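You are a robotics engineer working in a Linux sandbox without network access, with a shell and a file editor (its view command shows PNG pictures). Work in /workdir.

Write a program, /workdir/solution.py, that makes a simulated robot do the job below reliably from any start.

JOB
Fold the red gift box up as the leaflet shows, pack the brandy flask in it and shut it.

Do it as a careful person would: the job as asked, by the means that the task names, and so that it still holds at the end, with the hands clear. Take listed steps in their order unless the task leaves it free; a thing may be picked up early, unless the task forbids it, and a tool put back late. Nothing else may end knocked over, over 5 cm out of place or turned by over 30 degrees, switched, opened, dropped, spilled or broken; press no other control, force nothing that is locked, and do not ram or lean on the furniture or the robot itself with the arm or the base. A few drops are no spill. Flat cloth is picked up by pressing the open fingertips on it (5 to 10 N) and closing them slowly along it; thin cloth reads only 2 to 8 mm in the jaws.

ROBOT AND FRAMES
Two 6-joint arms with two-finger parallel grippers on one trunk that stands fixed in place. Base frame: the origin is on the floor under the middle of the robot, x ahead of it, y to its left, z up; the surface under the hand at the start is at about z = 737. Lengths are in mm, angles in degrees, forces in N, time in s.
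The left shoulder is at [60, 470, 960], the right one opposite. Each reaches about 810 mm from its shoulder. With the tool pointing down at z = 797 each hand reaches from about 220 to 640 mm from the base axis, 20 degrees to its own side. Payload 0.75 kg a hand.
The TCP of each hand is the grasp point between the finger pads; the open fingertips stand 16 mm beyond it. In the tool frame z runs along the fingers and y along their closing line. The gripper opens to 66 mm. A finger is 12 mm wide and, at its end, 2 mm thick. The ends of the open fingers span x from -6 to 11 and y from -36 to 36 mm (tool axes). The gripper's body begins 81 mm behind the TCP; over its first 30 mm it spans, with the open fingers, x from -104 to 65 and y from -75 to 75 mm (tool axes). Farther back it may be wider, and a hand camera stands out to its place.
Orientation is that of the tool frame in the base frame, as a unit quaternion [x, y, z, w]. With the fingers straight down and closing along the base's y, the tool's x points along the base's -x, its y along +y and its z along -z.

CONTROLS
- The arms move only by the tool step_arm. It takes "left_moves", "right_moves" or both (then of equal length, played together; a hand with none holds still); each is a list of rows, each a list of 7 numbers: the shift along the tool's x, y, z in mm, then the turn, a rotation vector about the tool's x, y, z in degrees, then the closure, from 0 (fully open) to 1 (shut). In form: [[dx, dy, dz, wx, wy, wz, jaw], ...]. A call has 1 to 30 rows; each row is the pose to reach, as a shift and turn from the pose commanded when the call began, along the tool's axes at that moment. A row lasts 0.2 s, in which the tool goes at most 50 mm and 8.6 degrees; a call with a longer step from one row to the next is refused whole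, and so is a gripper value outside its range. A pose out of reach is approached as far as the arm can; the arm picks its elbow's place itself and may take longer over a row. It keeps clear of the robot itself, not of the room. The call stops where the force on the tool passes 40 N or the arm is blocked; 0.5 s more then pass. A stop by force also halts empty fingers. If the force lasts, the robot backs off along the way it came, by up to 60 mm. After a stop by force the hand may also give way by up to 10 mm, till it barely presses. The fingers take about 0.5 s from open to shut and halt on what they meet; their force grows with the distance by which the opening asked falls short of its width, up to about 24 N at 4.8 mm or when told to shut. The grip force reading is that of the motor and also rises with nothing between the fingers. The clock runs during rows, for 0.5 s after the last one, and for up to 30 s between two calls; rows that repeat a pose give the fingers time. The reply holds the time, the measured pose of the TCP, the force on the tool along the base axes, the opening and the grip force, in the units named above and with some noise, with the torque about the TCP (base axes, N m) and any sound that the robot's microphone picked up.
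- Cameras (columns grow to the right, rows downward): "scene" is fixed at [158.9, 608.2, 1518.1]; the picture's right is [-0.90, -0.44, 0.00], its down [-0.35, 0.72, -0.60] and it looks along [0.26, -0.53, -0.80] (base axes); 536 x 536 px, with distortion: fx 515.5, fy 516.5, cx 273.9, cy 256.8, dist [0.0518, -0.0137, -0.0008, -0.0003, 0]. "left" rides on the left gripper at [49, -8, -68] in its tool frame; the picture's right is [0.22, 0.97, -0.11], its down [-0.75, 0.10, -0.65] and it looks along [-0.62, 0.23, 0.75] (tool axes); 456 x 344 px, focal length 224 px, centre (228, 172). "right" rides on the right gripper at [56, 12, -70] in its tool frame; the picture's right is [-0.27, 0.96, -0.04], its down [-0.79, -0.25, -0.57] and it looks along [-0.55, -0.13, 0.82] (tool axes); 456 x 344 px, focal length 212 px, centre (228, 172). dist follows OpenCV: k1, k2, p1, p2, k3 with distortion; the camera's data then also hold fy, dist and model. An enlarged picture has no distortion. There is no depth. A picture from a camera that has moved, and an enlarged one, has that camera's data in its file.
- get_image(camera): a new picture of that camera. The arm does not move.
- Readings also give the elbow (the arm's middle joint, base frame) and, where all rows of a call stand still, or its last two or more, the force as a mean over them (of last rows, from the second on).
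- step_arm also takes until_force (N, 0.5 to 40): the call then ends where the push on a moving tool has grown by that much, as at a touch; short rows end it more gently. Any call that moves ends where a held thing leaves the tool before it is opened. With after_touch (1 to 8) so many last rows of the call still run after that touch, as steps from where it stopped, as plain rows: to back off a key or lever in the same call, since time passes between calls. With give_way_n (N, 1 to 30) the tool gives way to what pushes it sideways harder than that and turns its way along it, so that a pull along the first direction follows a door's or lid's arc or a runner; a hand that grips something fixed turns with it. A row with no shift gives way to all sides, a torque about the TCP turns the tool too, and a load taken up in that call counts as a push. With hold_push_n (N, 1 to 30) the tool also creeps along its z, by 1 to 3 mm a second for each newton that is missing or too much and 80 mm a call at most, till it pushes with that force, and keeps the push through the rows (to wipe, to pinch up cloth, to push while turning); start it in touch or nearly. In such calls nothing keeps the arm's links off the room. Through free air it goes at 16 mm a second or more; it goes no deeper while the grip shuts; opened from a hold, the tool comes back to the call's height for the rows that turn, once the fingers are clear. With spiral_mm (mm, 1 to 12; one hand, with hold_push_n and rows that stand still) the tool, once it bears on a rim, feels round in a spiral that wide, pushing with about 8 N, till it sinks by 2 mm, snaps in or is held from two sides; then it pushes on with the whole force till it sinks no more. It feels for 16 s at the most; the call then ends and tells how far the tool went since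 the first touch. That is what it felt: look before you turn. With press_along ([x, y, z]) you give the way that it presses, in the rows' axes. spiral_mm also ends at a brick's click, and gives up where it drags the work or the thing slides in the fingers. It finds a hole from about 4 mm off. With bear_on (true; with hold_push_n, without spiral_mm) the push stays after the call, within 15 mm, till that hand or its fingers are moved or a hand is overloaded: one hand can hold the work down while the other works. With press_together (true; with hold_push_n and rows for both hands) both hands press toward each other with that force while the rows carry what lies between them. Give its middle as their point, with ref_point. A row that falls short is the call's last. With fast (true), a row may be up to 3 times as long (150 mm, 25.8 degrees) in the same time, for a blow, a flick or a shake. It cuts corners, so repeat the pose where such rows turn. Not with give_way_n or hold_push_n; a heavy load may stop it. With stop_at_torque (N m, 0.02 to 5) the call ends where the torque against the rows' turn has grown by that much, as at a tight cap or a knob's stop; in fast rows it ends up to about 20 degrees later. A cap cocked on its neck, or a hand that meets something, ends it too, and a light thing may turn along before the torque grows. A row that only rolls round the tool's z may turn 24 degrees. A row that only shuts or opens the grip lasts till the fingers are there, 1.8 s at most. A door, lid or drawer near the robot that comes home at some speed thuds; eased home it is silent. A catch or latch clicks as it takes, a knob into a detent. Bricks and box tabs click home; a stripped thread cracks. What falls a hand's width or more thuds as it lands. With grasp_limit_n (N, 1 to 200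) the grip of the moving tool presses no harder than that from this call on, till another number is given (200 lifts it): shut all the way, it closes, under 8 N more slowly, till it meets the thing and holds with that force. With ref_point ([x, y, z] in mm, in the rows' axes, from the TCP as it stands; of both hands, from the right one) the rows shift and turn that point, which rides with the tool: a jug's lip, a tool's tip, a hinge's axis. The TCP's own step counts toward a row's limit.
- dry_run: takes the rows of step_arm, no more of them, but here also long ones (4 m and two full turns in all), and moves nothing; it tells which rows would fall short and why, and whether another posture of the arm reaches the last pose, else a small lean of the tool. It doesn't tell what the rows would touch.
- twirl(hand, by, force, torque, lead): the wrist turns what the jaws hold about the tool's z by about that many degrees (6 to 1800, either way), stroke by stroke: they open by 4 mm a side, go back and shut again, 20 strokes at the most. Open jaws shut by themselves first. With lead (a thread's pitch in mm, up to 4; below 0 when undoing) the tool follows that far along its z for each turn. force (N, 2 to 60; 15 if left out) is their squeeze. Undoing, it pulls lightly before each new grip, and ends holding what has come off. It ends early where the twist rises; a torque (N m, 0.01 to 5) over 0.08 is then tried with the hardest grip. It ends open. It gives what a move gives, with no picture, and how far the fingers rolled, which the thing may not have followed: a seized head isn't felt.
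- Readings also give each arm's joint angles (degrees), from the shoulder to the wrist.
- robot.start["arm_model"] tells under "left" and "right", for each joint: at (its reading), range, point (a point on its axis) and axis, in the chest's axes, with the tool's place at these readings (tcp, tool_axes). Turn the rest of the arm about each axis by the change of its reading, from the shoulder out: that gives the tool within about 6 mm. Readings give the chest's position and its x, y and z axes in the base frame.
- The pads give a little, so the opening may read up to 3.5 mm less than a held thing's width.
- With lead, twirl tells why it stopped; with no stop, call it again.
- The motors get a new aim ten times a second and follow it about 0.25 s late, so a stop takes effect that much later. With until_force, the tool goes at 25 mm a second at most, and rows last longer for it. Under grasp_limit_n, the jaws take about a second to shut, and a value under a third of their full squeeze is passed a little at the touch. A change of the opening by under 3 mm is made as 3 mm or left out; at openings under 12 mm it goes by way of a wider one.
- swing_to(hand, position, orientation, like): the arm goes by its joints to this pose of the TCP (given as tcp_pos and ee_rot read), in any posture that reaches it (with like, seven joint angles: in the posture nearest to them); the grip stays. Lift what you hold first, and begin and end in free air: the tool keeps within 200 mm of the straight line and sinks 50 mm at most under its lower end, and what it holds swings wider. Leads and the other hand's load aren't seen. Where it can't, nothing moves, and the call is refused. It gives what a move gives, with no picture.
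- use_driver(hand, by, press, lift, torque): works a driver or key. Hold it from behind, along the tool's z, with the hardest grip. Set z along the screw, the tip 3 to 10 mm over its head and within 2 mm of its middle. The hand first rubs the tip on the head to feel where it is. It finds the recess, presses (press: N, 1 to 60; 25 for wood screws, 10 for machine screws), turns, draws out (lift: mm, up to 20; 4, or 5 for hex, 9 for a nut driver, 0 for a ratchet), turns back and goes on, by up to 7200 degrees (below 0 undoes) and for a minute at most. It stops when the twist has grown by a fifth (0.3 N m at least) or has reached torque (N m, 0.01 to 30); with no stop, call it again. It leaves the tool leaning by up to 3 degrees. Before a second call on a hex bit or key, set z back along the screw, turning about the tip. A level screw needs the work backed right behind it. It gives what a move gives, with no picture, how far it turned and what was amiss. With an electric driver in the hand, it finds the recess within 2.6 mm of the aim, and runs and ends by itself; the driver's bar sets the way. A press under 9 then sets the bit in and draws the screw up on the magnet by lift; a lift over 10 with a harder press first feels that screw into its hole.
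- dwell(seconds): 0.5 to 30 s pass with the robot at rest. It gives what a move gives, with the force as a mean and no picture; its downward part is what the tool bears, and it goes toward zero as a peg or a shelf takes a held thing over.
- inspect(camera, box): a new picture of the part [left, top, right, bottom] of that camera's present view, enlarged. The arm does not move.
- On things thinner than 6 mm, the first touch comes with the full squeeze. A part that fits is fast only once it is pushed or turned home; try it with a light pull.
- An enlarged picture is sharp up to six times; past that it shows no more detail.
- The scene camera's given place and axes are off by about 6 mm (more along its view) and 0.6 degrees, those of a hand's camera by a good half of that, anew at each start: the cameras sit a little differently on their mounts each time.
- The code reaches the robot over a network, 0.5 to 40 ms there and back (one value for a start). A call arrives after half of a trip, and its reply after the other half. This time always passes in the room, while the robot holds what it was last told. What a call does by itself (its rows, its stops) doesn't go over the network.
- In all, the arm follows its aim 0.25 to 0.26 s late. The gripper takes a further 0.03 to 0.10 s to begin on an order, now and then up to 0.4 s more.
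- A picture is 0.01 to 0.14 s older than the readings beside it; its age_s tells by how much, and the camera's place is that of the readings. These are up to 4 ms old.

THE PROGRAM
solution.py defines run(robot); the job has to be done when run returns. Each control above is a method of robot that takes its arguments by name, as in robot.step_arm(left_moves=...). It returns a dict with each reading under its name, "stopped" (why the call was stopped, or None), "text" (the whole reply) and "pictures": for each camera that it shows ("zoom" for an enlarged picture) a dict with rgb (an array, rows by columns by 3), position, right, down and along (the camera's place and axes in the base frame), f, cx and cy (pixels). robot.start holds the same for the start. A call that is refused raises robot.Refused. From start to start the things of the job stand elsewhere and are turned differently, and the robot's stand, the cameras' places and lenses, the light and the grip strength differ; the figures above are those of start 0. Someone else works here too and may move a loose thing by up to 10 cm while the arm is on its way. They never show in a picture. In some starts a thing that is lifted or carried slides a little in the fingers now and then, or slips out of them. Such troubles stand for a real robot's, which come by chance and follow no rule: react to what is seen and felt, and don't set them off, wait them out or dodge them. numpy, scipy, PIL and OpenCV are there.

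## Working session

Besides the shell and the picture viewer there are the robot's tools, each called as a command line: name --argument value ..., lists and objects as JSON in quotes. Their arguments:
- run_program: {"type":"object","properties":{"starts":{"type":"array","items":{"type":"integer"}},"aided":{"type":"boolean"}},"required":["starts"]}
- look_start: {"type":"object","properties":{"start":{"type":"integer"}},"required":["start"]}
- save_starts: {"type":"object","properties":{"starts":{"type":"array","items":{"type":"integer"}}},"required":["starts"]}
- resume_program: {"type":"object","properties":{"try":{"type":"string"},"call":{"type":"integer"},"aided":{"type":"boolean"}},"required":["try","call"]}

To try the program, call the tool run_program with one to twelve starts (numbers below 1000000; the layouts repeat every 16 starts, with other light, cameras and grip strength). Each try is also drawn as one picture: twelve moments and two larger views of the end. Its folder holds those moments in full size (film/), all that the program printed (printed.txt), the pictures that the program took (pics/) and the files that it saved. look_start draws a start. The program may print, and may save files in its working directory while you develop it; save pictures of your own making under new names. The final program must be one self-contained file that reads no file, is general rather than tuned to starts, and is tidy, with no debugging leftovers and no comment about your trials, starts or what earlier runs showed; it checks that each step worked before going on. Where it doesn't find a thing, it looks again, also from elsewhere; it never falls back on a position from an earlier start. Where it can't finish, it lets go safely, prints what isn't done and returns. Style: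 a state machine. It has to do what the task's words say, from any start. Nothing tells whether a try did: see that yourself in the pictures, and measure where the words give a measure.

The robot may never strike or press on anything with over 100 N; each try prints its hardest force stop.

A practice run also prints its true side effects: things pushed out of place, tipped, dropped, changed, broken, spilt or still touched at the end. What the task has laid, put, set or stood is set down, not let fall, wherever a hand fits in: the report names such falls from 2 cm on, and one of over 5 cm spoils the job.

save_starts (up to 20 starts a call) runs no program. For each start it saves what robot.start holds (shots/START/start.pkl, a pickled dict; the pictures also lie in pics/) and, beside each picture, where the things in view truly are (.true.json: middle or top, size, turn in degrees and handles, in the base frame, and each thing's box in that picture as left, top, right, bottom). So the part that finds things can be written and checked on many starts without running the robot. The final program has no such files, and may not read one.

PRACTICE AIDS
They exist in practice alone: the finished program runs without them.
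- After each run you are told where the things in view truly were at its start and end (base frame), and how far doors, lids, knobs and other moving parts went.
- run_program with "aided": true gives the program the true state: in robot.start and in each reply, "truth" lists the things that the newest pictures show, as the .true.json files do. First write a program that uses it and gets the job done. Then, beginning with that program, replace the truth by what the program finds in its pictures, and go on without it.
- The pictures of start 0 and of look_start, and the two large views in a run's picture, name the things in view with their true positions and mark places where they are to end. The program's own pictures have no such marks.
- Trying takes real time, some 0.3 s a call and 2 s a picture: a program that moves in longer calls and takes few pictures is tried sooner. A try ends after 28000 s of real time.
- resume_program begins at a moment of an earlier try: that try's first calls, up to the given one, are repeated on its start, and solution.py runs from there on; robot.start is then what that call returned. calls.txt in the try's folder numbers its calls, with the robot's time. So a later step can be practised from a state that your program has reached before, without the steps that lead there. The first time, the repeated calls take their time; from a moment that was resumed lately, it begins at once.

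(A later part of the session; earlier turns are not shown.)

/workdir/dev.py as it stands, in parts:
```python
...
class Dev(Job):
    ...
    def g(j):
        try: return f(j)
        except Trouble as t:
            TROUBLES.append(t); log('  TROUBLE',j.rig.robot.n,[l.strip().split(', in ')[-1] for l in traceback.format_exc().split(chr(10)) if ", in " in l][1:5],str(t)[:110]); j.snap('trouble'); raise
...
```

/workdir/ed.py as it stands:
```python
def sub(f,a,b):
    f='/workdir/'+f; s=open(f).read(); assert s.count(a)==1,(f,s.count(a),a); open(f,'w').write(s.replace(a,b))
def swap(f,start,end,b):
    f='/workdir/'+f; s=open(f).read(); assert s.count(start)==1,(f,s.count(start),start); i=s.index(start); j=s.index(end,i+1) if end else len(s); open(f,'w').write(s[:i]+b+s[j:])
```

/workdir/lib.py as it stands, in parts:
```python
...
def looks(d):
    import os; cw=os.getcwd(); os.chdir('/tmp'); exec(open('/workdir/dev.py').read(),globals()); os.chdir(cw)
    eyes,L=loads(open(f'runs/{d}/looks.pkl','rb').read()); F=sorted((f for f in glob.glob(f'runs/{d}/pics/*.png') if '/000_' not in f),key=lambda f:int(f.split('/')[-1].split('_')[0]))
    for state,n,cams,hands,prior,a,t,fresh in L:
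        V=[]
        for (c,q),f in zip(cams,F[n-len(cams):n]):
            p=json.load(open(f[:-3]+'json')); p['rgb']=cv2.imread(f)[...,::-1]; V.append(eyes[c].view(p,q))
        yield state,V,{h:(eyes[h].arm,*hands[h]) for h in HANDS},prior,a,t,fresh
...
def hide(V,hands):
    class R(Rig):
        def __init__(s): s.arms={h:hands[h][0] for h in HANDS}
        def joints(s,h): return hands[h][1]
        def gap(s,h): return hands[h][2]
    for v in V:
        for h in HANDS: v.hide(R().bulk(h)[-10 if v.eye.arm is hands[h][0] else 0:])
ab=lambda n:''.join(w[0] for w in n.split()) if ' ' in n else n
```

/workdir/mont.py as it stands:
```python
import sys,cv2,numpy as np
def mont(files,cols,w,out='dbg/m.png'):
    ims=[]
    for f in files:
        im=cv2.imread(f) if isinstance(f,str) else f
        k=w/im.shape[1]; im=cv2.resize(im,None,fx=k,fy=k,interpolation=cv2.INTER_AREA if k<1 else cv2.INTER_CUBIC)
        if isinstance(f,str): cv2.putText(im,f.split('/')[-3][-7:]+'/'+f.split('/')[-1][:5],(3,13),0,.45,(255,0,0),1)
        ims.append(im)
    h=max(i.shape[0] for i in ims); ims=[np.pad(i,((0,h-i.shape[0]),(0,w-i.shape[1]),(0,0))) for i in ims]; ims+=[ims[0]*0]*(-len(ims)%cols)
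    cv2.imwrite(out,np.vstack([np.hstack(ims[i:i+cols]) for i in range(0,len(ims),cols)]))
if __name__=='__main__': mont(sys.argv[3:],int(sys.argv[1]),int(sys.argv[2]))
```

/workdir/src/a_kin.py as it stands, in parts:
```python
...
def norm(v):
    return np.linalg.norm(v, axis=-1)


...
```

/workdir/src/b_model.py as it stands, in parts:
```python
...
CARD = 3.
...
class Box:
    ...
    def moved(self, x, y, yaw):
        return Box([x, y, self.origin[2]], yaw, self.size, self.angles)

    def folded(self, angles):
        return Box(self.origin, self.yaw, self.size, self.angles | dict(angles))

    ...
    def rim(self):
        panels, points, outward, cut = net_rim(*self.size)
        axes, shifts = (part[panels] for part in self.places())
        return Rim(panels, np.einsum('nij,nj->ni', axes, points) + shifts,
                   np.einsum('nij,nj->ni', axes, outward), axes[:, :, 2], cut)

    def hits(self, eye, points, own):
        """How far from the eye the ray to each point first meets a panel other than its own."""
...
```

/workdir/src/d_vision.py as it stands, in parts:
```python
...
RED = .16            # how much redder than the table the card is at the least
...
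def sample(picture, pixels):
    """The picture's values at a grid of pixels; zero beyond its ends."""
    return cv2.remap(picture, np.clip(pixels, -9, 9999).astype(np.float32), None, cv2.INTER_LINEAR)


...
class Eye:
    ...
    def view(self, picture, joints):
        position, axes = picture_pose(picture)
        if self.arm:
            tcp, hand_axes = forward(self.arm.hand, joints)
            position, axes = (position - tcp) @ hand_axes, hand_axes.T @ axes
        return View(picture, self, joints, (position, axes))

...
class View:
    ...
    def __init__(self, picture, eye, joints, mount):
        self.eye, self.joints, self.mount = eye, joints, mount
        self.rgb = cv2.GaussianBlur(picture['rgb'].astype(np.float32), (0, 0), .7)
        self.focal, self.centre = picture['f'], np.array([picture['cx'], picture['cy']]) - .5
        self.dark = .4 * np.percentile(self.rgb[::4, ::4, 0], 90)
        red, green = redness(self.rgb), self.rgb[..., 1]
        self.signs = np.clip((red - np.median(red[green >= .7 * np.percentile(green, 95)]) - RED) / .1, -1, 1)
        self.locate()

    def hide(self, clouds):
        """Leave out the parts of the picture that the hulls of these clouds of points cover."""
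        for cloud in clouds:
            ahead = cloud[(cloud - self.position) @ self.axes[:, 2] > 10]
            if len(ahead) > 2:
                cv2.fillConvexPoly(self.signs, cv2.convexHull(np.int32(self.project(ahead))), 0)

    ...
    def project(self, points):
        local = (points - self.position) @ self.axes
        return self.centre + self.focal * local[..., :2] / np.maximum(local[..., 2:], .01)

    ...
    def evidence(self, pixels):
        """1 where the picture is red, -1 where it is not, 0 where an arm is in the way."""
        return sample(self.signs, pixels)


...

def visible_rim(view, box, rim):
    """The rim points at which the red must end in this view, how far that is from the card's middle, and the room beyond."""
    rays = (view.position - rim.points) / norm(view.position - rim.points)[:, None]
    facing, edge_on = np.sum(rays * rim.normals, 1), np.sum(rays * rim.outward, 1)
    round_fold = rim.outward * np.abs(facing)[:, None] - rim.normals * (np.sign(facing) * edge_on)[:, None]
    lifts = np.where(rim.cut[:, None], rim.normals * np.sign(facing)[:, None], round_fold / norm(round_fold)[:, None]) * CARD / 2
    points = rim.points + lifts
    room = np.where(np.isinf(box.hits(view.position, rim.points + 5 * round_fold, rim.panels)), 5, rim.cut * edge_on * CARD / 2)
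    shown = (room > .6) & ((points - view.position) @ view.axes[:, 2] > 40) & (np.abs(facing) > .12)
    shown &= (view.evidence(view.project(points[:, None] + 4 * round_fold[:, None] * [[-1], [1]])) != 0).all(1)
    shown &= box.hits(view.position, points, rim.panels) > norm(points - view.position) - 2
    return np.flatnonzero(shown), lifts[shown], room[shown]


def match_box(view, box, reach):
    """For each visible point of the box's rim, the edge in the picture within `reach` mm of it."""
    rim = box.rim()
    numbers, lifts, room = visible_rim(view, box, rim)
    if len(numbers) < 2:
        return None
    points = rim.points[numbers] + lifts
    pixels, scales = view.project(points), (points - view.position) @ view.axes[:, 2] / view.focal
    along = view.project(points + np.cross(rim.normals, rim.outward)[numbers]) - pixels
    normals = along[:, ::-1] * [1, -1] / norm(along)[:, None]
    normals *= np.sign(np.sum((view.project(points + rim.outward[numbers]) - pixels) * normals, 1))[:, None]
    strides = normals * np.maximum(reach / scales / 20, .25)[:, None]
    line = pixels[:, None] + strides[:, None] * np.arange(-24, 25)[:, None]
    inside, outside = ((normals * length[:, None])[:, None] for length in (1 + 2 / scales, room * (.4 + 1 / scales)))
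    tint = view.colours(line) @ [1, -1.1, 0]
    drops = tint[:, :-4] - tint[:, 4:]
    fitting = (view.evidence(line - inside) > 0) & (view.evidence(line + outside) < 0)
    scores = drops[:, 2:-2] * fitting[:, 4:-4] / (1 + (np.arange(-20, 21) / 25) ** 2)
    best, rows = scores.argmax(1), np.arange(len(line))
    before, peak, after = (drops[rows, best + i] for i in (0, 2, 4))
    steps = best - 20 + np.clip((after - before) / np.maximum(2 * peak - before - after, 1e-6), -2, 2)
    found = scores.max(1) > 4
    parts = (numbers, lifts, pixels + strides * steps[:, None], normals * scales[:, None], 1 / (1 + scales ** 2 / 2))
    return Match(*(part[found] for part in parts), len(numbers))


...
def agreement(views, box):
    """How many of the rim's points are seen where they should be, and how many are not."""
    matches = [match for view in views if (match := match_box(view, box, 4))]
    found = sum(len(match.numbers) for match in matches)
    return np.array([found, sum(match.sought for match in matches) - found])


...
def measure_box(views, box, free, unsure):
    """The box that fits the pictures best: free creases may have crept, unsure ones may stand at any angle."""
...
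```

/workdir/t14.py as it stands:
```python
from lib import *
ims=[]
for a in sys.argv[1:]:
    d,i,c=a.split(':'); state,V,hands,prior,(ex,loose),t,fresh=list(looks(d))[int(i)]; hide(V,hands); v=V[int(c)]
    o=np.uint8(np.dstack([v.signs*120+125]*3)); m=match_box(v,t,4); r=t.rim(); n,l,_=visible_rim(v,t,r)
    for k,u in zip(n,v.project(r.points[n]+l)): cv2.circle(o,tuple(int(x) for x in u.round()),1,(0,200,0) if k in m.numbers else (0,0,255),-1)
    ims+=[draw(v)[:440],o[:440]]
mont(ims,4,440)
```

View /workdir/dbg/m.png

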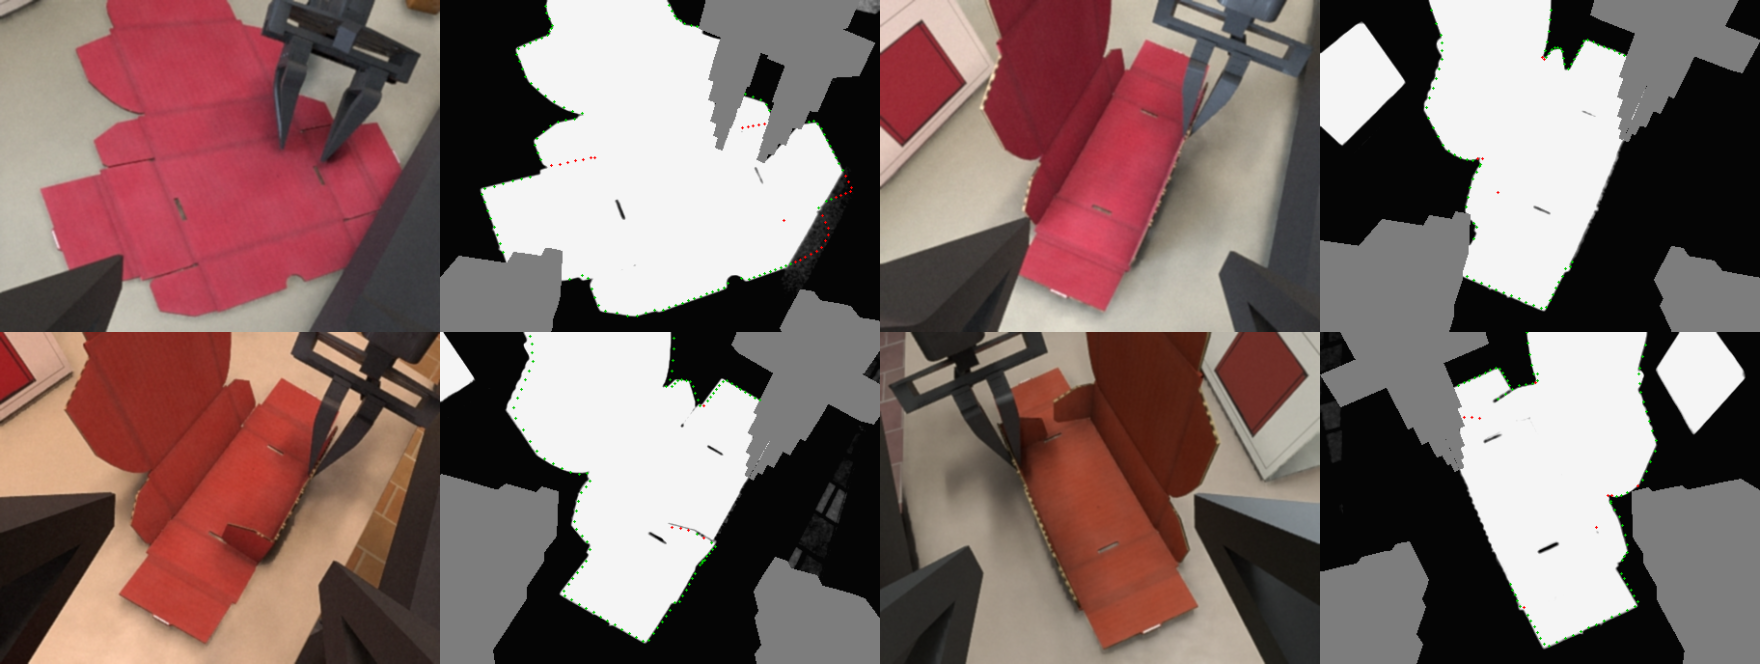

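```bash
cd /workdir && python - <<'EOF'
from ed import *
D='src/d_vision.py'
sub(D,"self.signs = np.clip((red - np.median(red[green >= .7 * np.percentile(green, 95)]) - RED) / .1, -1, 1)","self.excess = red - np.median(red[green >= .7 * np.percentile(green, 95)]) - RED")
sub(D,"cv2.fillConvexPoly(self.signs,","cv2.fillConvexPoly(self.excess,")
sub(D,"return sample(self.signs, pixels)","return np.clip(sample(self.excess, pixels) / .1, -1, 1)")
swap(D,"def visible_rim","def match_box",'''def visible_rim(view, box, rim):
    """The rim points at which the red must end in this view: at the box's outline, or at the pale cut edge of the card.

    Also gives the way from the card's middle to that end, the direction beyond it and the room there.
    """
    rays = (view.position - rim.points) / norm(view.position - rim.points)[:, None]
    facing, edge_on = np.sum(rays * rim.normals, 1), np.sum(rays * rim.outward, 1)
    face = np.where(facing > -.12, 1, -1)[:, None]
    beyond = face * (rim.outward * facing[:, None] - rim.normals * edge_on[:, None]) / np.hypot(facing, edge_on)[:, None]
    lifts = np.where(rim.cut[:, None], face * rim.normals, beyond) * CARD / 2
    outline, bare = (np.isinf(box.hits(view.position, rim.points + step * beyond, rim.panels)) for step in (5, -5))
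    room = np.where(outline, 5, rim.cut * edge_on * CARD / 2)
    points = rim.points + lifts * np.where(outline, 1, -1)[:, None]
    shown = (room > .6) & ((points - view.position) @ view.axes[:, 2] > 40) & ((np.abs(facing) > .12) | rim.cut & ~bare)
    shown &= (view.evidence(view.project(points[:, None] + 4 * beyond[:, None] * [[-1], [1]])) != 0).all(1)
    shown &= box.hits(view.position, points, rim.panels) > norm(points - view.position) - 2
    return np.flatnonzero(shown), lifts[shown], beyond[shown], room[shown]


''')
sub(D,"numbers, lifts, room = visible","numbers, lifts, beyond, room = visible")
sub(D,"view.project(points + rim.outward[numbers]) - pixels","view.project(points + beyond) - pixels")
sub(D,"    fitting = (view.evidence(line - inside) > 0) & (view.evidence(line + outside) < 0)\n","""    inner, outer = sample(view.excess, line - inside), sample(view.excess, line + outside)
    fitting = (inner > 0) & (outer != 0) & (outer + RED < (inner + RED) * np.where(room < 5, .8, .6)[:, None])
""")
sub('t14.py',"v.signs*120","np.clip(v.excess/.3,-1,1)*120"); sub('t14.py',"n,l,_=","n,l,*_=")
EOF
cat > t15.py <<'EOF'
"""python t15.py RUN_startN...: refit stored looks from (truth + noise); prints the bad ones"""
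from lib import *
rng=np.random.default_rng(0)
for d in sys.argv[1:]:
  G=[];P=[];T=0
  for i,(state,V,hands,prior,(ex,loose),t,fresh) in enumerate(looks(d)):
    hide(V,hands); P.append(t.origin[0]); t0=time.time()
    p=t.moved(*(np.r_[t.origin[:2],t.yaw]+rng.normal(0,[4,4,2]))).folded({k:t.angles[k]+rng.normal(0,10 if k in ex else 2) for k in loose})
    b=measure_box(V,p,loose,ex); g=np.concatenate([agreement([v],b) for v in V[-2:]]); G.append(g); e=np.r_[b.origin[:2]-t.origin[:2],b.yaw-t.yaw]; T=max(T,time.time()-t0)
    bad=[f"{ab(k)}:{b.angles[k]:.0f}/{v:.0f}" for k,v in t.angles.items() if abs(v-b.angles[k])>(9 if 'inner' in k or 'ear' in k else 5) and k in fresh]
    if bad or np.abs(e).max()>3.5 or g[::2].sum()<40+3*g[1::2].sum(): print(' ',i,g,e,*bad)
  print(d,np.mean(G,0),f'{T:.0f}s','x',*[f'{p:.0f}' for p in P[3::2]])
EOF
python t15.py 071_start1 071_start2 > /tmp/a.txt & python t15.py 071_start4 071_start9; wait; cat /tmp/a.txt
```

```text
  15 [182  24 137  30] [-2.  1. -1.] front:116/90 lfe:1/89 li:38/49
  16 [188  23 136  30] [-2.  0. -1.] front:109/90
  17 [158  21  47   0] [-2. -1. -0.] front:120/90
  18 [148   1 165  18] [-1.  1. -0.] li:102/92
  20 [145  15  47   1] [-1. -2. -0.] front:112/91
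  21 [175  24 173  31] [-2.  0. -1.] front:106/91 li:102/92
071_start4 [144.   7. 125.   8.] 3s x 355 365 365 384 383 388 391 392 392 393
  1 [136  30 127  52] [-0.  1. -0.]
  2 [125  30  79  52] [ 0.  2. -0.]
  3 [112  37  79  54] [-0.  1. -0.] rfe:-19/0 rw:-14/0
  4 [142  15  81  50] [ 0.  1. -0.]
  35 [203  29 247  24] [ 1.  2. -1.] tuck:124/72
071_start9 [136.  11. 170.  13.] 3s x 290 285 354 363 383 385 386 406 426 428 430 432 430 428 429 430 429
071_start1 [143.   2. 163.   1.] 3s x 351 352 353 365 368 378 379 387 388
  1 [140   6 135   0] [-0.  1.  0.] lfe:-12/0
  10 [141   0  86   0] [3. 1. 0.] rfe:-16/1
  12 [104   5  64   7] [2. 1. 0.] back:51/57 tuck:11/1 lw:12/0 rfe:-9/1 rw:12/1
  17 [121   3  85   1] [2. 2. 0.] lw:-14/0
071_start2 [123.   2.  83.   1.] 3s x 335 352 364 366 366 382 383 400 402 417
```

```bash
cd /workdir && wc -l src/*.py && cat src/h_job.py src/g_plan.py
```

```text
  195 src/a_kin.py
  157 src/b_model.py
  205 src/c_motion.py
  337 src/d_vision.py
  130 src/e_look.py
  390 src/f_fold.py
  142 src/g_plan.py
  315 src/h_job.py
 1871 total
# ---------------------------------------------------------------- the job

class Job(Planner):
    """The states of the job.  Each does its step, checks it and returns the name of the next state."""

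    def __init__(self, robot):
        super().__init__(robot)
        self.state = next(iter(STATES))
        self.visits = dict.fromkeys(STATES, 0)
        self.rolling = None       # where the flat blank is rolled
        self.holder = None        # the hand that holds the front wall
        self.put_down = None      # how to get rid of what the hands carry

    def require(self, crease, low, high):
        if not low <= self.box.angles[crease] <= high:
            raise Trouble(f'the {crease} crease stands at {self.box.angles[crease]:.0f} degrees')

    def require_unmoved(self, before):
        if norm(self.box.origin - before.origin) > 15 or abs(self.box.yaw - before.yaw) > 8:
            raise Trouble('the box has been moved')

    def hold(self, hand, press=10):
        """Have this hand, or none, hold the box down by its front wall."""
        if self.holder not in (hand, None):
            self.leave_front_wall(self.holder, 20 if self.box.angles['right inner'] > 60 else 40)
            self.rest(self.holder)
            self.holder = None
        if hand is None:
            return
        fresh = self.holder is None
        if fresh:
            self.look(hand, {'front': min(self.box.angles['front'], 85)})
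            self.take_front_wall(hand)
            self.holder = hand
        self.go(hand, [self.wall_grip(91, press=3), self.wall_grip(91, press=press)])
        if fresh:
            self.look(OTHER[hand], {'front': 90})

    def pick_flask(self, grip):
        """Come down on the flask, following it should it have been moved; tell whether it is in the hand."""
        hand = grip.hand
        self.rig.travel(**{hand: raised(backed(flask_way(self.flask, grip, OPEN), 60), 70)})
        for _ in range(3):
            aimed = self.flask
            self.rig.go(hand, [raised(backed(flask_way(aimed, grip, OPEN), 12), 20)], 15)
            self.rig.settle(hand)
            self.look_at_flask(hand)
            if self.flask is None or self.grip_ease(self.flask, grip) < min(self.grip_ease(aimed, grip) - 4, 0):
                break
            if norm(self.flask.origin - aimed.origin) < 8 and abs(wrap(self.flask.yaw - aimed.yaw)) < 8:
                way = flask_way(self.flask, grip, OPEN)
                self.rig.go(hand, [raised(way, 20), way], 6)
                self.rig.grip(hand, 50, 40, 0, 0)
                if 47 < self.rig.gap(hand) < 58 and self.rig.now(hand).tip[2] < way.tip[2] + 6:
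                    self.rig.arms[hand].loaded, self.flask = True, None
                    self.put_down = partial(self.set_flask_down, hand, way)
                    self.carry_flask(hand, [raised(self.rig.aim(hand), 18)])
                    return True
                self.rig.grip(hand, OPEN, OPEN, OPEN)
        self.rig.go(hand, [raised(backed(self.rig.aim(hand), 50), 60)], 15)
        self.rest(hand)
        return False

    def carry_flask(self, hand, ways):
        self.rig.go(hand, [way._replace(push=2 * UP) for way in ways], 12)
        if self.rig.gap(hand) < 40:
            raise Trouble('the flask slipped out of the fingers')

    def set_flask_down(self, hand, way, gap=OPEN):
        if self.rig.gap(hand) > 40:
            above = raised(way, max(self.rig.aim(hand).tip[2] - way.tip[2], 6))
            self.carry_flask(hand, [above._replace(gap=0)])
            self.rig.go(hand, [raised(way, 6)._replace(gap=0, push=2 * UP), way._replace(gap=0, push=-UP)], 6)
        self.rig.arms[hand].loaded, self.put_down = False, None
        self.rig.grip(hand, gap, gap, gap)

    def seek_flask(self):
        self.flask = self.flask or find_flask(self.look_round(), self.box.origin[2])
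        if self.flask is None:
            raise Trouble('the flask was not found')

    def flask_is_packed(self):
        if self.flask is None:
            return False
        return (np.abs(self.box.local('left', flask_points(self.flask))[:, :2]) < self.box.halves[1::-1] + 4).all()

    def move_flask_aside(self):
        grip, place = self.parking_move()
        if self.pick_flask(grip):
            goal = flask_way(place, grip, 0)
            self.carry_flask(grip.hand, [raised(goal, 18)])
            self.set_flask_down(grip.hand, goal)
            self.flask = place
            self.rig.go(grip.hand, [raised(backed(flask_way(place, grip, OPEN), 40), 80)], 15)
            self.rest(grip.hand)

    def take_flap(self, hand):
        """Pin the blank with the other hand, see that it has stayed, and pinch its side flap."""
        other, before = OTHER[hand], self.box
        self.press_down(other, self.pin_spot(self.box, other)[0])
        self.look(hand)
        self.require_unmoved(before)
        self.pinch_flap(hand)
        self.withdraw(other)
        self.rig.go(other, [backed(raised(self.rig.aim(other), 50), 70)], 15)

    def nudge_blank(self):
        hand, ways = self.nudge_route()
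        self.rig.travel(**{hand: raised(ways[0], 90)})
        self.rig.go(hand, [raised(ways[0], 12)], 15)
        self.rig.go(hand, ways, 6)
        self.rig.go(hand, [raised(blend(ways[-1], ways[-2], .4), 4), raised(ways[-2], 90)._replace(push=0 * UP)])
        self.look(hand)
        self.rest(hand)

    def let_go(self):
        """Put down what is carried, open the fingers and take both hands away."""
        with suppress(Trouble):
            if self.put_down:
                self.put_down()
        for hand in sorted(HANDS, key=lambda hand: hand == self.holder):
            self.rig.arms[hand].loaded = False
            with suppress(Trouble):
                if self.rig.now(hand).tip[2] < TABLE_Z + 190:
                    self.withdraw(hand)
                    if self.rig.arms[hand].gap < 12:
                        self.rig.grip(hand, *[min(self.rig.gap(hand) + 16, OPEN)] * 3)
                    aim = self.rig.aim(hand)
                    self.rig.go(hand, [backed(raised(aim, 15), 45), backed(raised(aim, 70), 90)])
            with suppress(Trouble):
                self.rest(hand)
        self.holder = self.put_down = None

    def advance(self):
        """Run the present state; after any trouble, let go and take stock before it is tried again."""
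        self.visits[self.state] += 1
        try:
            self.state = STATES[self.state](self)
        except Trouble as trouble:
            print(f'{self.state}: {trouble}')
            self.let_go()
            with suppress(Trouble):
                if self.box:
                    hand = 'left' if self.box.origin[1] > 100 else 'right'
                    self.look(hand, {crease: self.box.angles[crease] for crease in self.loose})
                    self.rest(hand)

    # ------------------------------------------------------------ states

    def find_things(self):
        self.survey()
        self.rolling = self.work_place(True)
        return 'clear the table'

    def clear_table(self):
        self.seek_flask()
        if self.flask_room(self.flask) > 0 and self.grip_ease(self.flask, self.packing_grip(self.flask)) > 5:
            return 'fetch the blank'
        self.move_flask_aside()
        return 'clear the table'

    def fetch_blank(self):
        hand = max(HANDS, key=lambda hand: self.scoop_ease(self.box, hand))
        if self.scoop_ease(self.box, hand) < 8:
            self.nudge_blank()
            return 'fetch the blank'
        self.take_flap(hand)
        self.rest(OTHER[hand])
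        self.slide_blank(hand, self.slide_route(hand))
        self.look(hand, {hand + ' outer': 7, hand + ' inner': 8})
        return 'raise the long walls'

    def raise_long_walls(self):
        if norm(self.box.origin - self.rolling.origin) > 35 or abs(self.box.yaw) > 8:
            return 'fetch the blank'
        first = min(HANDS, key=self.box.flap_lift)
        self.take_flap(first)
        self.pinch_flap(OTHER[first])
        self.box = self.box.moved(*self.rolling.origin[:2], 0)
        self.put_down = partial(self.lay_blank, self.work_place(False))
        self.roll_blank()
        self.put_down()
        self.put_down = None
        self.rest('left')
        self.look('right', {'front': 42, 'back': 75, 'lid': 2, 'left inner': 10, 'right inner': 10})
        self.require('front', 25, 100)
        self.require('back', 60, 100)
        return 'fold the left ears'

    def fold_ears(self, hand):
        self.hold(OTHER[hand])
        for end, ear in ((-1, hand + ' front ear'), (1, hand + ' back ear')):
            if self.box.angles[ear] < 70:
                self.wipe_ear(hand, end)
                self.look(hand, {ear: 88})
                self.require(ear, 70, 120)
        return 'fold the right ears' if hand == 'left' else 'fold the right side'

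    def fold_side(self, hand):
        self.hold(OTHER[hand])
        self.rig.heard = ''
        if self.box.angles[hand + ' outer'] < 70:
            self.raise_side(hand)
            self.roll_side(hand)
        else:
            self.straddle_side(hand)
        locked = [f'{hand} {crease}' for crease in ('top', 'inner', 'front ear', 'back ear')]
        self.box = self.box.folded(dict.fromkeys([*locked, hand + ' outer'], 90))
        self.latch_side(hand)
        self.look(hand, {hand + ' outer': 90, 'back': 88})
        self.require(hand + ' outer', 78, 100)
        self.press_home(hand)
        if 'click' not in self.rig.heard:
            raise Trouble(f'the {hand} side wall did not click home')
        self.loose = [crease for crease in self.loose if crease not in locked]
        return 'fold the left side' if hand == 'right' else 'fold the tuck'

    def crease_tuck(self):
        self.hold('right', 15)
        self.look('left')
        self.fold_tuck('left')
        self.look('left', {'lid': -33, 'tuck': 72})
        self.require('lid', -50, -20)
        self.require('tuck', 55, 100)
        return 'fold the left wing'

    def crease_wing(self, hand):
        self.hold(OTHER[hand], 15)
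        self.twist_wing(hand)
        self.look(hand, {hand + ' wing': 58})
        self.require(hand + ' wing', 42, 90)
        return 'fold the right wing' if hand == 'left' else 'pack the flask'

    def pack_flask(self):
        self.hold(None)
        self.seek_flask()
        if self.flask_is_packed():
            return 'guide the wings in'
        grip = self.packing_grip(self.flask)
        self.rest('right')
        if self.grip_ease(self.flask, grip) < 0:
            self.move_flask_aside()
        elif self.pick_flask(grip):
            def over(x, y, z, gap=0):
                place = Place(self.box.origin + self.box.side_axes('right') @ [x, y, CARD + z], self.box.yaw + 90 - grip.flip)
                return flask_way(place, grip, gap)

            h = self.box.size[2]
            self.carry_flask('right', [over(-25, 240, 16)])
            self.put_down = partial(self.set_flask_down, 'right', over(-25, 240, -CARD))
            self.look('left')
            self.rest('left')
            self.carry_flask('right', [over(-25, 200, h + 22), over(-25, 0, h + 22), over(-8, 0, h + 5)])
            self.rig.settle('right')
            self.carry_flask('right', [over(0, 0, 12)])
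            self.set_flask_down('right', over(1, 0, 0), 60)
            self.rig.go('right', [over(-8, 0, h + 10, 60)])
            self.look_at_flask('right')
            self.rig.go('right', [over(-40, 30, 100, 60), over(-40, 200, 130, 60)], 15)
        return 'pack the flask'

    def tuck_wings(self):
        self.look('right')
        self.guide_wings()
        self.require('lid', 44, 70)
        self.set_lid()
        self.rest('left')
        self.look('right', {'lid': 46, 'left wing': 86, 'right wing': 86})
        self.require('lid', 36, 95)
        return 'shut the lid'

    def shut_box(self):
        if self.box.angles['lid'] < 36:
            return 'guide the wings in'
        self.back_up('right')
        self.look('left')
        self.shut_lid('left')
        self.withdraw('right', (15, 15, 20), (10, 150, 80))
        self.rest(*HANDS)
        self.look('right', {'lid': 90, 'tuck': 88})
        self.require('lid', 85, 96)
        self.require('tuck', 80, 100)
        return None


STATES = {'find the things': Job.find_things,
          'clear the table': Job.clear_table,
          'fetch the blank': Job.fetch_blank,
          'raise the long walls': Job.raise_long_walls,
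          'fold the left ears': lambda job: job.fold_ears('left'),
          'fold the right ears': lambda job: job.fold_ears('right'),
          'fold the right side': lambda job: job.fold_side('right'),
          'fold the left side': lambda job: job.fold_side('left'),
          'fold the tuck': Job.crease_tuck,
          'fold the left wing': lambda job: job.crease_wing('left'),
          'fold the right wing': lambda job: job.crease_wing('right'),
          'pack the flask': Job.pack_flask,
          'guide the wings in': Job.tuck_wings,
          'shut the lid': Job.shut_box}

MOST_VISITS = 5


def run(robot):
    job = Job(robot)
    try:
        while job.state and job.visits[job.state] < MOST_VISITS:
            job.advance()
    finally:
        job.let_go()
    if job.state:
        names = list(STATES)
        print('Not done:', ', '.join(names[names.index(job.state):]))
    else:
        print('The flask is packed and the box is shut.')
# ---------------------------------------------------------------- planning

GYRATION = 115.       # the lever with which the table's friction resists a turn of the flat blank
Grip = namedtuple('Grip', 'hand flip tilt along')


def flask_way(flask, grip, gap):
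    return Way(flask.origin + rz(flask.yaw) @ [grip.along, 0, 11], tool(flask.yaw + grip.flip, grip.tilt, 180), gap)


def flask_points(flask):
    return flask.origin + (BLOCK_GRID[1::3, [1, 0, 2]] * [63, 27, 0]) @ rz(flask.yaw).T


def gap_between(points, others):
    return cdist(points[:, :2], others[:, :2]).min()


def bearing(hand, point):
    return atan2(*(point - shoulder(hand))[1::-1])


class Planner(Folder):
    """Chooses places and grips that are within reach and clear of everything."""

    def ease(self, hand, *ways):
        return self.rig.arms[hand].ease(*ways)

    def on_table(self, points):
        """How far the outermost of the points is inside the table's edge."""
        cells = np.int32(np.round((points[:, :2] - [TABLE_X[0, 0], TABLE_Y[0, 0]]) / CELL))
        return self.table[tuple(np.clip(cells, 0, np.array(self.table.shape) - 1).T)].min()

    def off_leaflet(self, points):
        """How far the nearest of the points is from the leaflet's foot and all that is behind it."""
        x, y, _ = ((points - self.leaflet.origin) @ rz(self.leaflet.yaw)).T
        return np.maximum(-x - 8, np.abs(y) - LEAFLET_WIDTH / 2).min()

    def work_place(self, flat):
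        """Where the blank is best rolled, or the box best worked on: midway between the arms, as far as there is room."""
        l, w, h = self.box.halves
        front = np.array([[-h - 20, 60, 0], [-h - 20, -60, 0]] if flat else [[-w, l, 0], [-w, -l, 0]])

        def cost(place):
            rear = Box(place.origin, 0, place.size).rim().points if flat else place.origin + [[w + 110, l + 40, 0]]
            return (norm(place.origin[:2] - ([335, 0] if flat else [302 + w, 15])) + 3 * max(0, 10 - self.on_table(place.origin + front))
                    + 5 * max(0, 22 - self.off_leaflet(rear)))

        return min((self.box.moved(x, y, 0) for x in range(285, 385, 5) for y in range(-30, 31, 15)), key=cost)

    def pin_spot(self, blank, hand):
        """Where the hand can best pin the blank, and how easy that is."""
        spots = [blank.way(hand, (GRIP_X - .7 * blank.angles['back'], y, 7), tool(heading, 45, 0), 60 - y / 5)
                 for y in (0, 70, 130) for heading in (-90, -60, -120, -150)]
        eases = [min(self.ease(hand, spot, backed(raised(spot, 50), 70)), 18) for spot in spots]
        return spots[np.argmax(eases)], max(eases)

    def scoop_ease(self, blank, hand):
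        edge = blank.size[2]
        ways = (self.spatula(edge + 10, 100), self.spatula(edge + 8, 1, STEEP), self.spatula(edge, 1), self.flap_grip(42))
        ease = min(self.ease(hand, *(blank.way(hand, *way) for way in ways)),
                   self.on_table(blank.way(hand, *ways[1]).tip[None]))
        return min(ease, self.pin_spot(blank, OTHER[hand])[1]) if ease > 0 else ease

    def slide_route(self, hand):
        """The places through which the hand can best slide the blank to where it is rolled."""
        start, goal = (np.r_[place.origin[:2], place.yaw] for place in (self.box, self.work_place(True)))
        routes = []
        for detour in product((0, -25, -50), (0, -40, 40), (0, -12, 12)):
            middle = (start + goal) / 2 + detour
            places = [self.box.moved(*place) for place in (*np.linspace(start, middle, 5)[1:], *np.linspace(middle, goal, 5)[1:])]
            ease = self.ease(hand, *(place.way(hand, *self.flap_grip(42, lift=6)) for place in places))
            crowding = sum(max(0, 20 - self.off_leaflet(place.rim().points)) for place in places)
            routes.append((min(ease, 12) - crowding / 3 - norm(detour) / 100, places))
        return max(routes, key=lambda route: route[0])[1]

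    def nudge_route(self):
        """A hand and the way on which it pushes the blank's edge, so that a side flap comes within easy reach."""
        rim, routes = self.box.rim(), []
        middle, crowded = rim.points.mean(0), min(self.off_leaflet(rim.points), 10)
        for point, outward in zip(rim.points[::5], rim.outward[::5]):
            if gap_between((point + 30 * outward)[None], rim.points) < 27 or on_blank(
                    self.box.size, *self.box.local('left', point + 30 * outward)[:2]):
                continue
            hand = min(HANDS, key=lambda hand: norm(point - shoulder(hand)))
            axes = tool(bearing(hand, point), np.clip((norm(point - shoulder(hand)) - 480) / 3, 0, 45), 180)
            lever = point - middle
            spin = np.degrees(np.cross(outward, lever)[2] / (GYRATION ** 2 + lever @ lever))
            place, tip = self.box, point - UP
            ways, room = [Way(tip + 16 * outward, axes, 0), Way(tip + 4 * outward, axes, 0, -2 * UP)], 20
            for distance in range(25, 151, 25):
                tip = tip - 25 * rz(spin * distance) @ outward
                turned = rz(spin * distance)
                place = place.moved(*(tip + turned @ (self.box.origin - point))[:2], self.box.yaw + spin * distance)
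                ways.append(Way(tip + turned @ outward * 4, axes, 0, -2 * UP))
                room = min(room, self.off_leaflet(place.rim().points) - crowded + 15, self.on_table(place.origin[None]) - 50,
                           self.on_table(np.array([ways[0].tip, tip])), self.ease(hand, ways[0], ways[-1]) + 5)
                if room < 10:
                    break
                gain = min(room, max(self.scoop_ease(place, scooper) for scooper in HANDS))
                routes.append((gain - norm([*(place.origin[:2] - [340, 0]), 4 * place.yaw]) / 30, hand, list(ways)))
        if not routes:
            raise Trouble('the flat box lies out of reach')
        return max(routes, key=lambda route: route[0])[1:]

    def grip_ease(self, flask, grip):
        way = flask_way(flask, grip, OPEN)
        return min(self.ease(grip.hand, backed(way, 90), way), self.off_leaflet(hand_points(*way[:3])),
                   hand_distance(*way[:3], self.box.rim().points) + 10)

    def packing_grip(self, flask):
        return max((Grip('right', flip, 20, -15) for flip in (0, 180)), key=lambda grip: self.grip_ease(flask, grip))

    def flask_room(self, flask):
        """How far the flask lies from where the hands and the blank go."""
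        x, y, _ = (flask_points(flask) - self.rolling.origin).T
        room = np.minimum(np.maximum(x - 125, np.abs(y) - 345), np.maximum(x - 290, np.abs(y) - 180)).min()
        return min(room, gap_between(flask_points(flask), self.box.rim().points) - 40)

    def parking_move(self):
        """A grip and a place that bring the flask out of the way, or at least toward the right hand."""
        z, rim = self.box.origin[2], self.box.rim().points
        spots = [np.array([x, y, z]) for x in range(300, 600, 20) for y in range(-460, 0, 30)]
        places = [Place(spot, bearing('right', spot) + yaw) for spot in spots for yaw in range(-90, 90, 30)]
        merits = []
        for place in places:
            points = flask_points(place)
            if min(self.on_table(points), self.off_leaflet(points), gap_between(points, rim)) > 25:
                ease = self.grip_ease(place, self.packing_grip(place))
                merits.append((min(ease, 15) + min(self.flask_room(place), 20) / 2, place))
        grips = [Grip(*grip) for grip in product(HANDS, (0, 180), (0, 20, 40, 54), (-15, -40))]
        grip = max(grips, key=lambda grip: min(self.grip_ease(self.flask, grip), 12) + 10 * (grip.hand == 'right')
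                   - grip.tilt / 20 + grip.along / 8)
        start = flask_way(self.flask, grip, 54)
        for _, place in sorted(merits, key=lambda merit: -merit[0]):
            for goal in (place, Place(place.origin, place.yaw + 180)):
                ways = [blend(start, flask_way(goal, grip, 54), t) for t in np.linspace(0, 1, 7)]
                if self.ease(grip.hand, *ways, backed(ways[-1], 90)) >= min(self.ease(grip.hand, start) - 2, 5):
                    return grip, goal
        raise Trouble('there is no place to put the flask aside')
```

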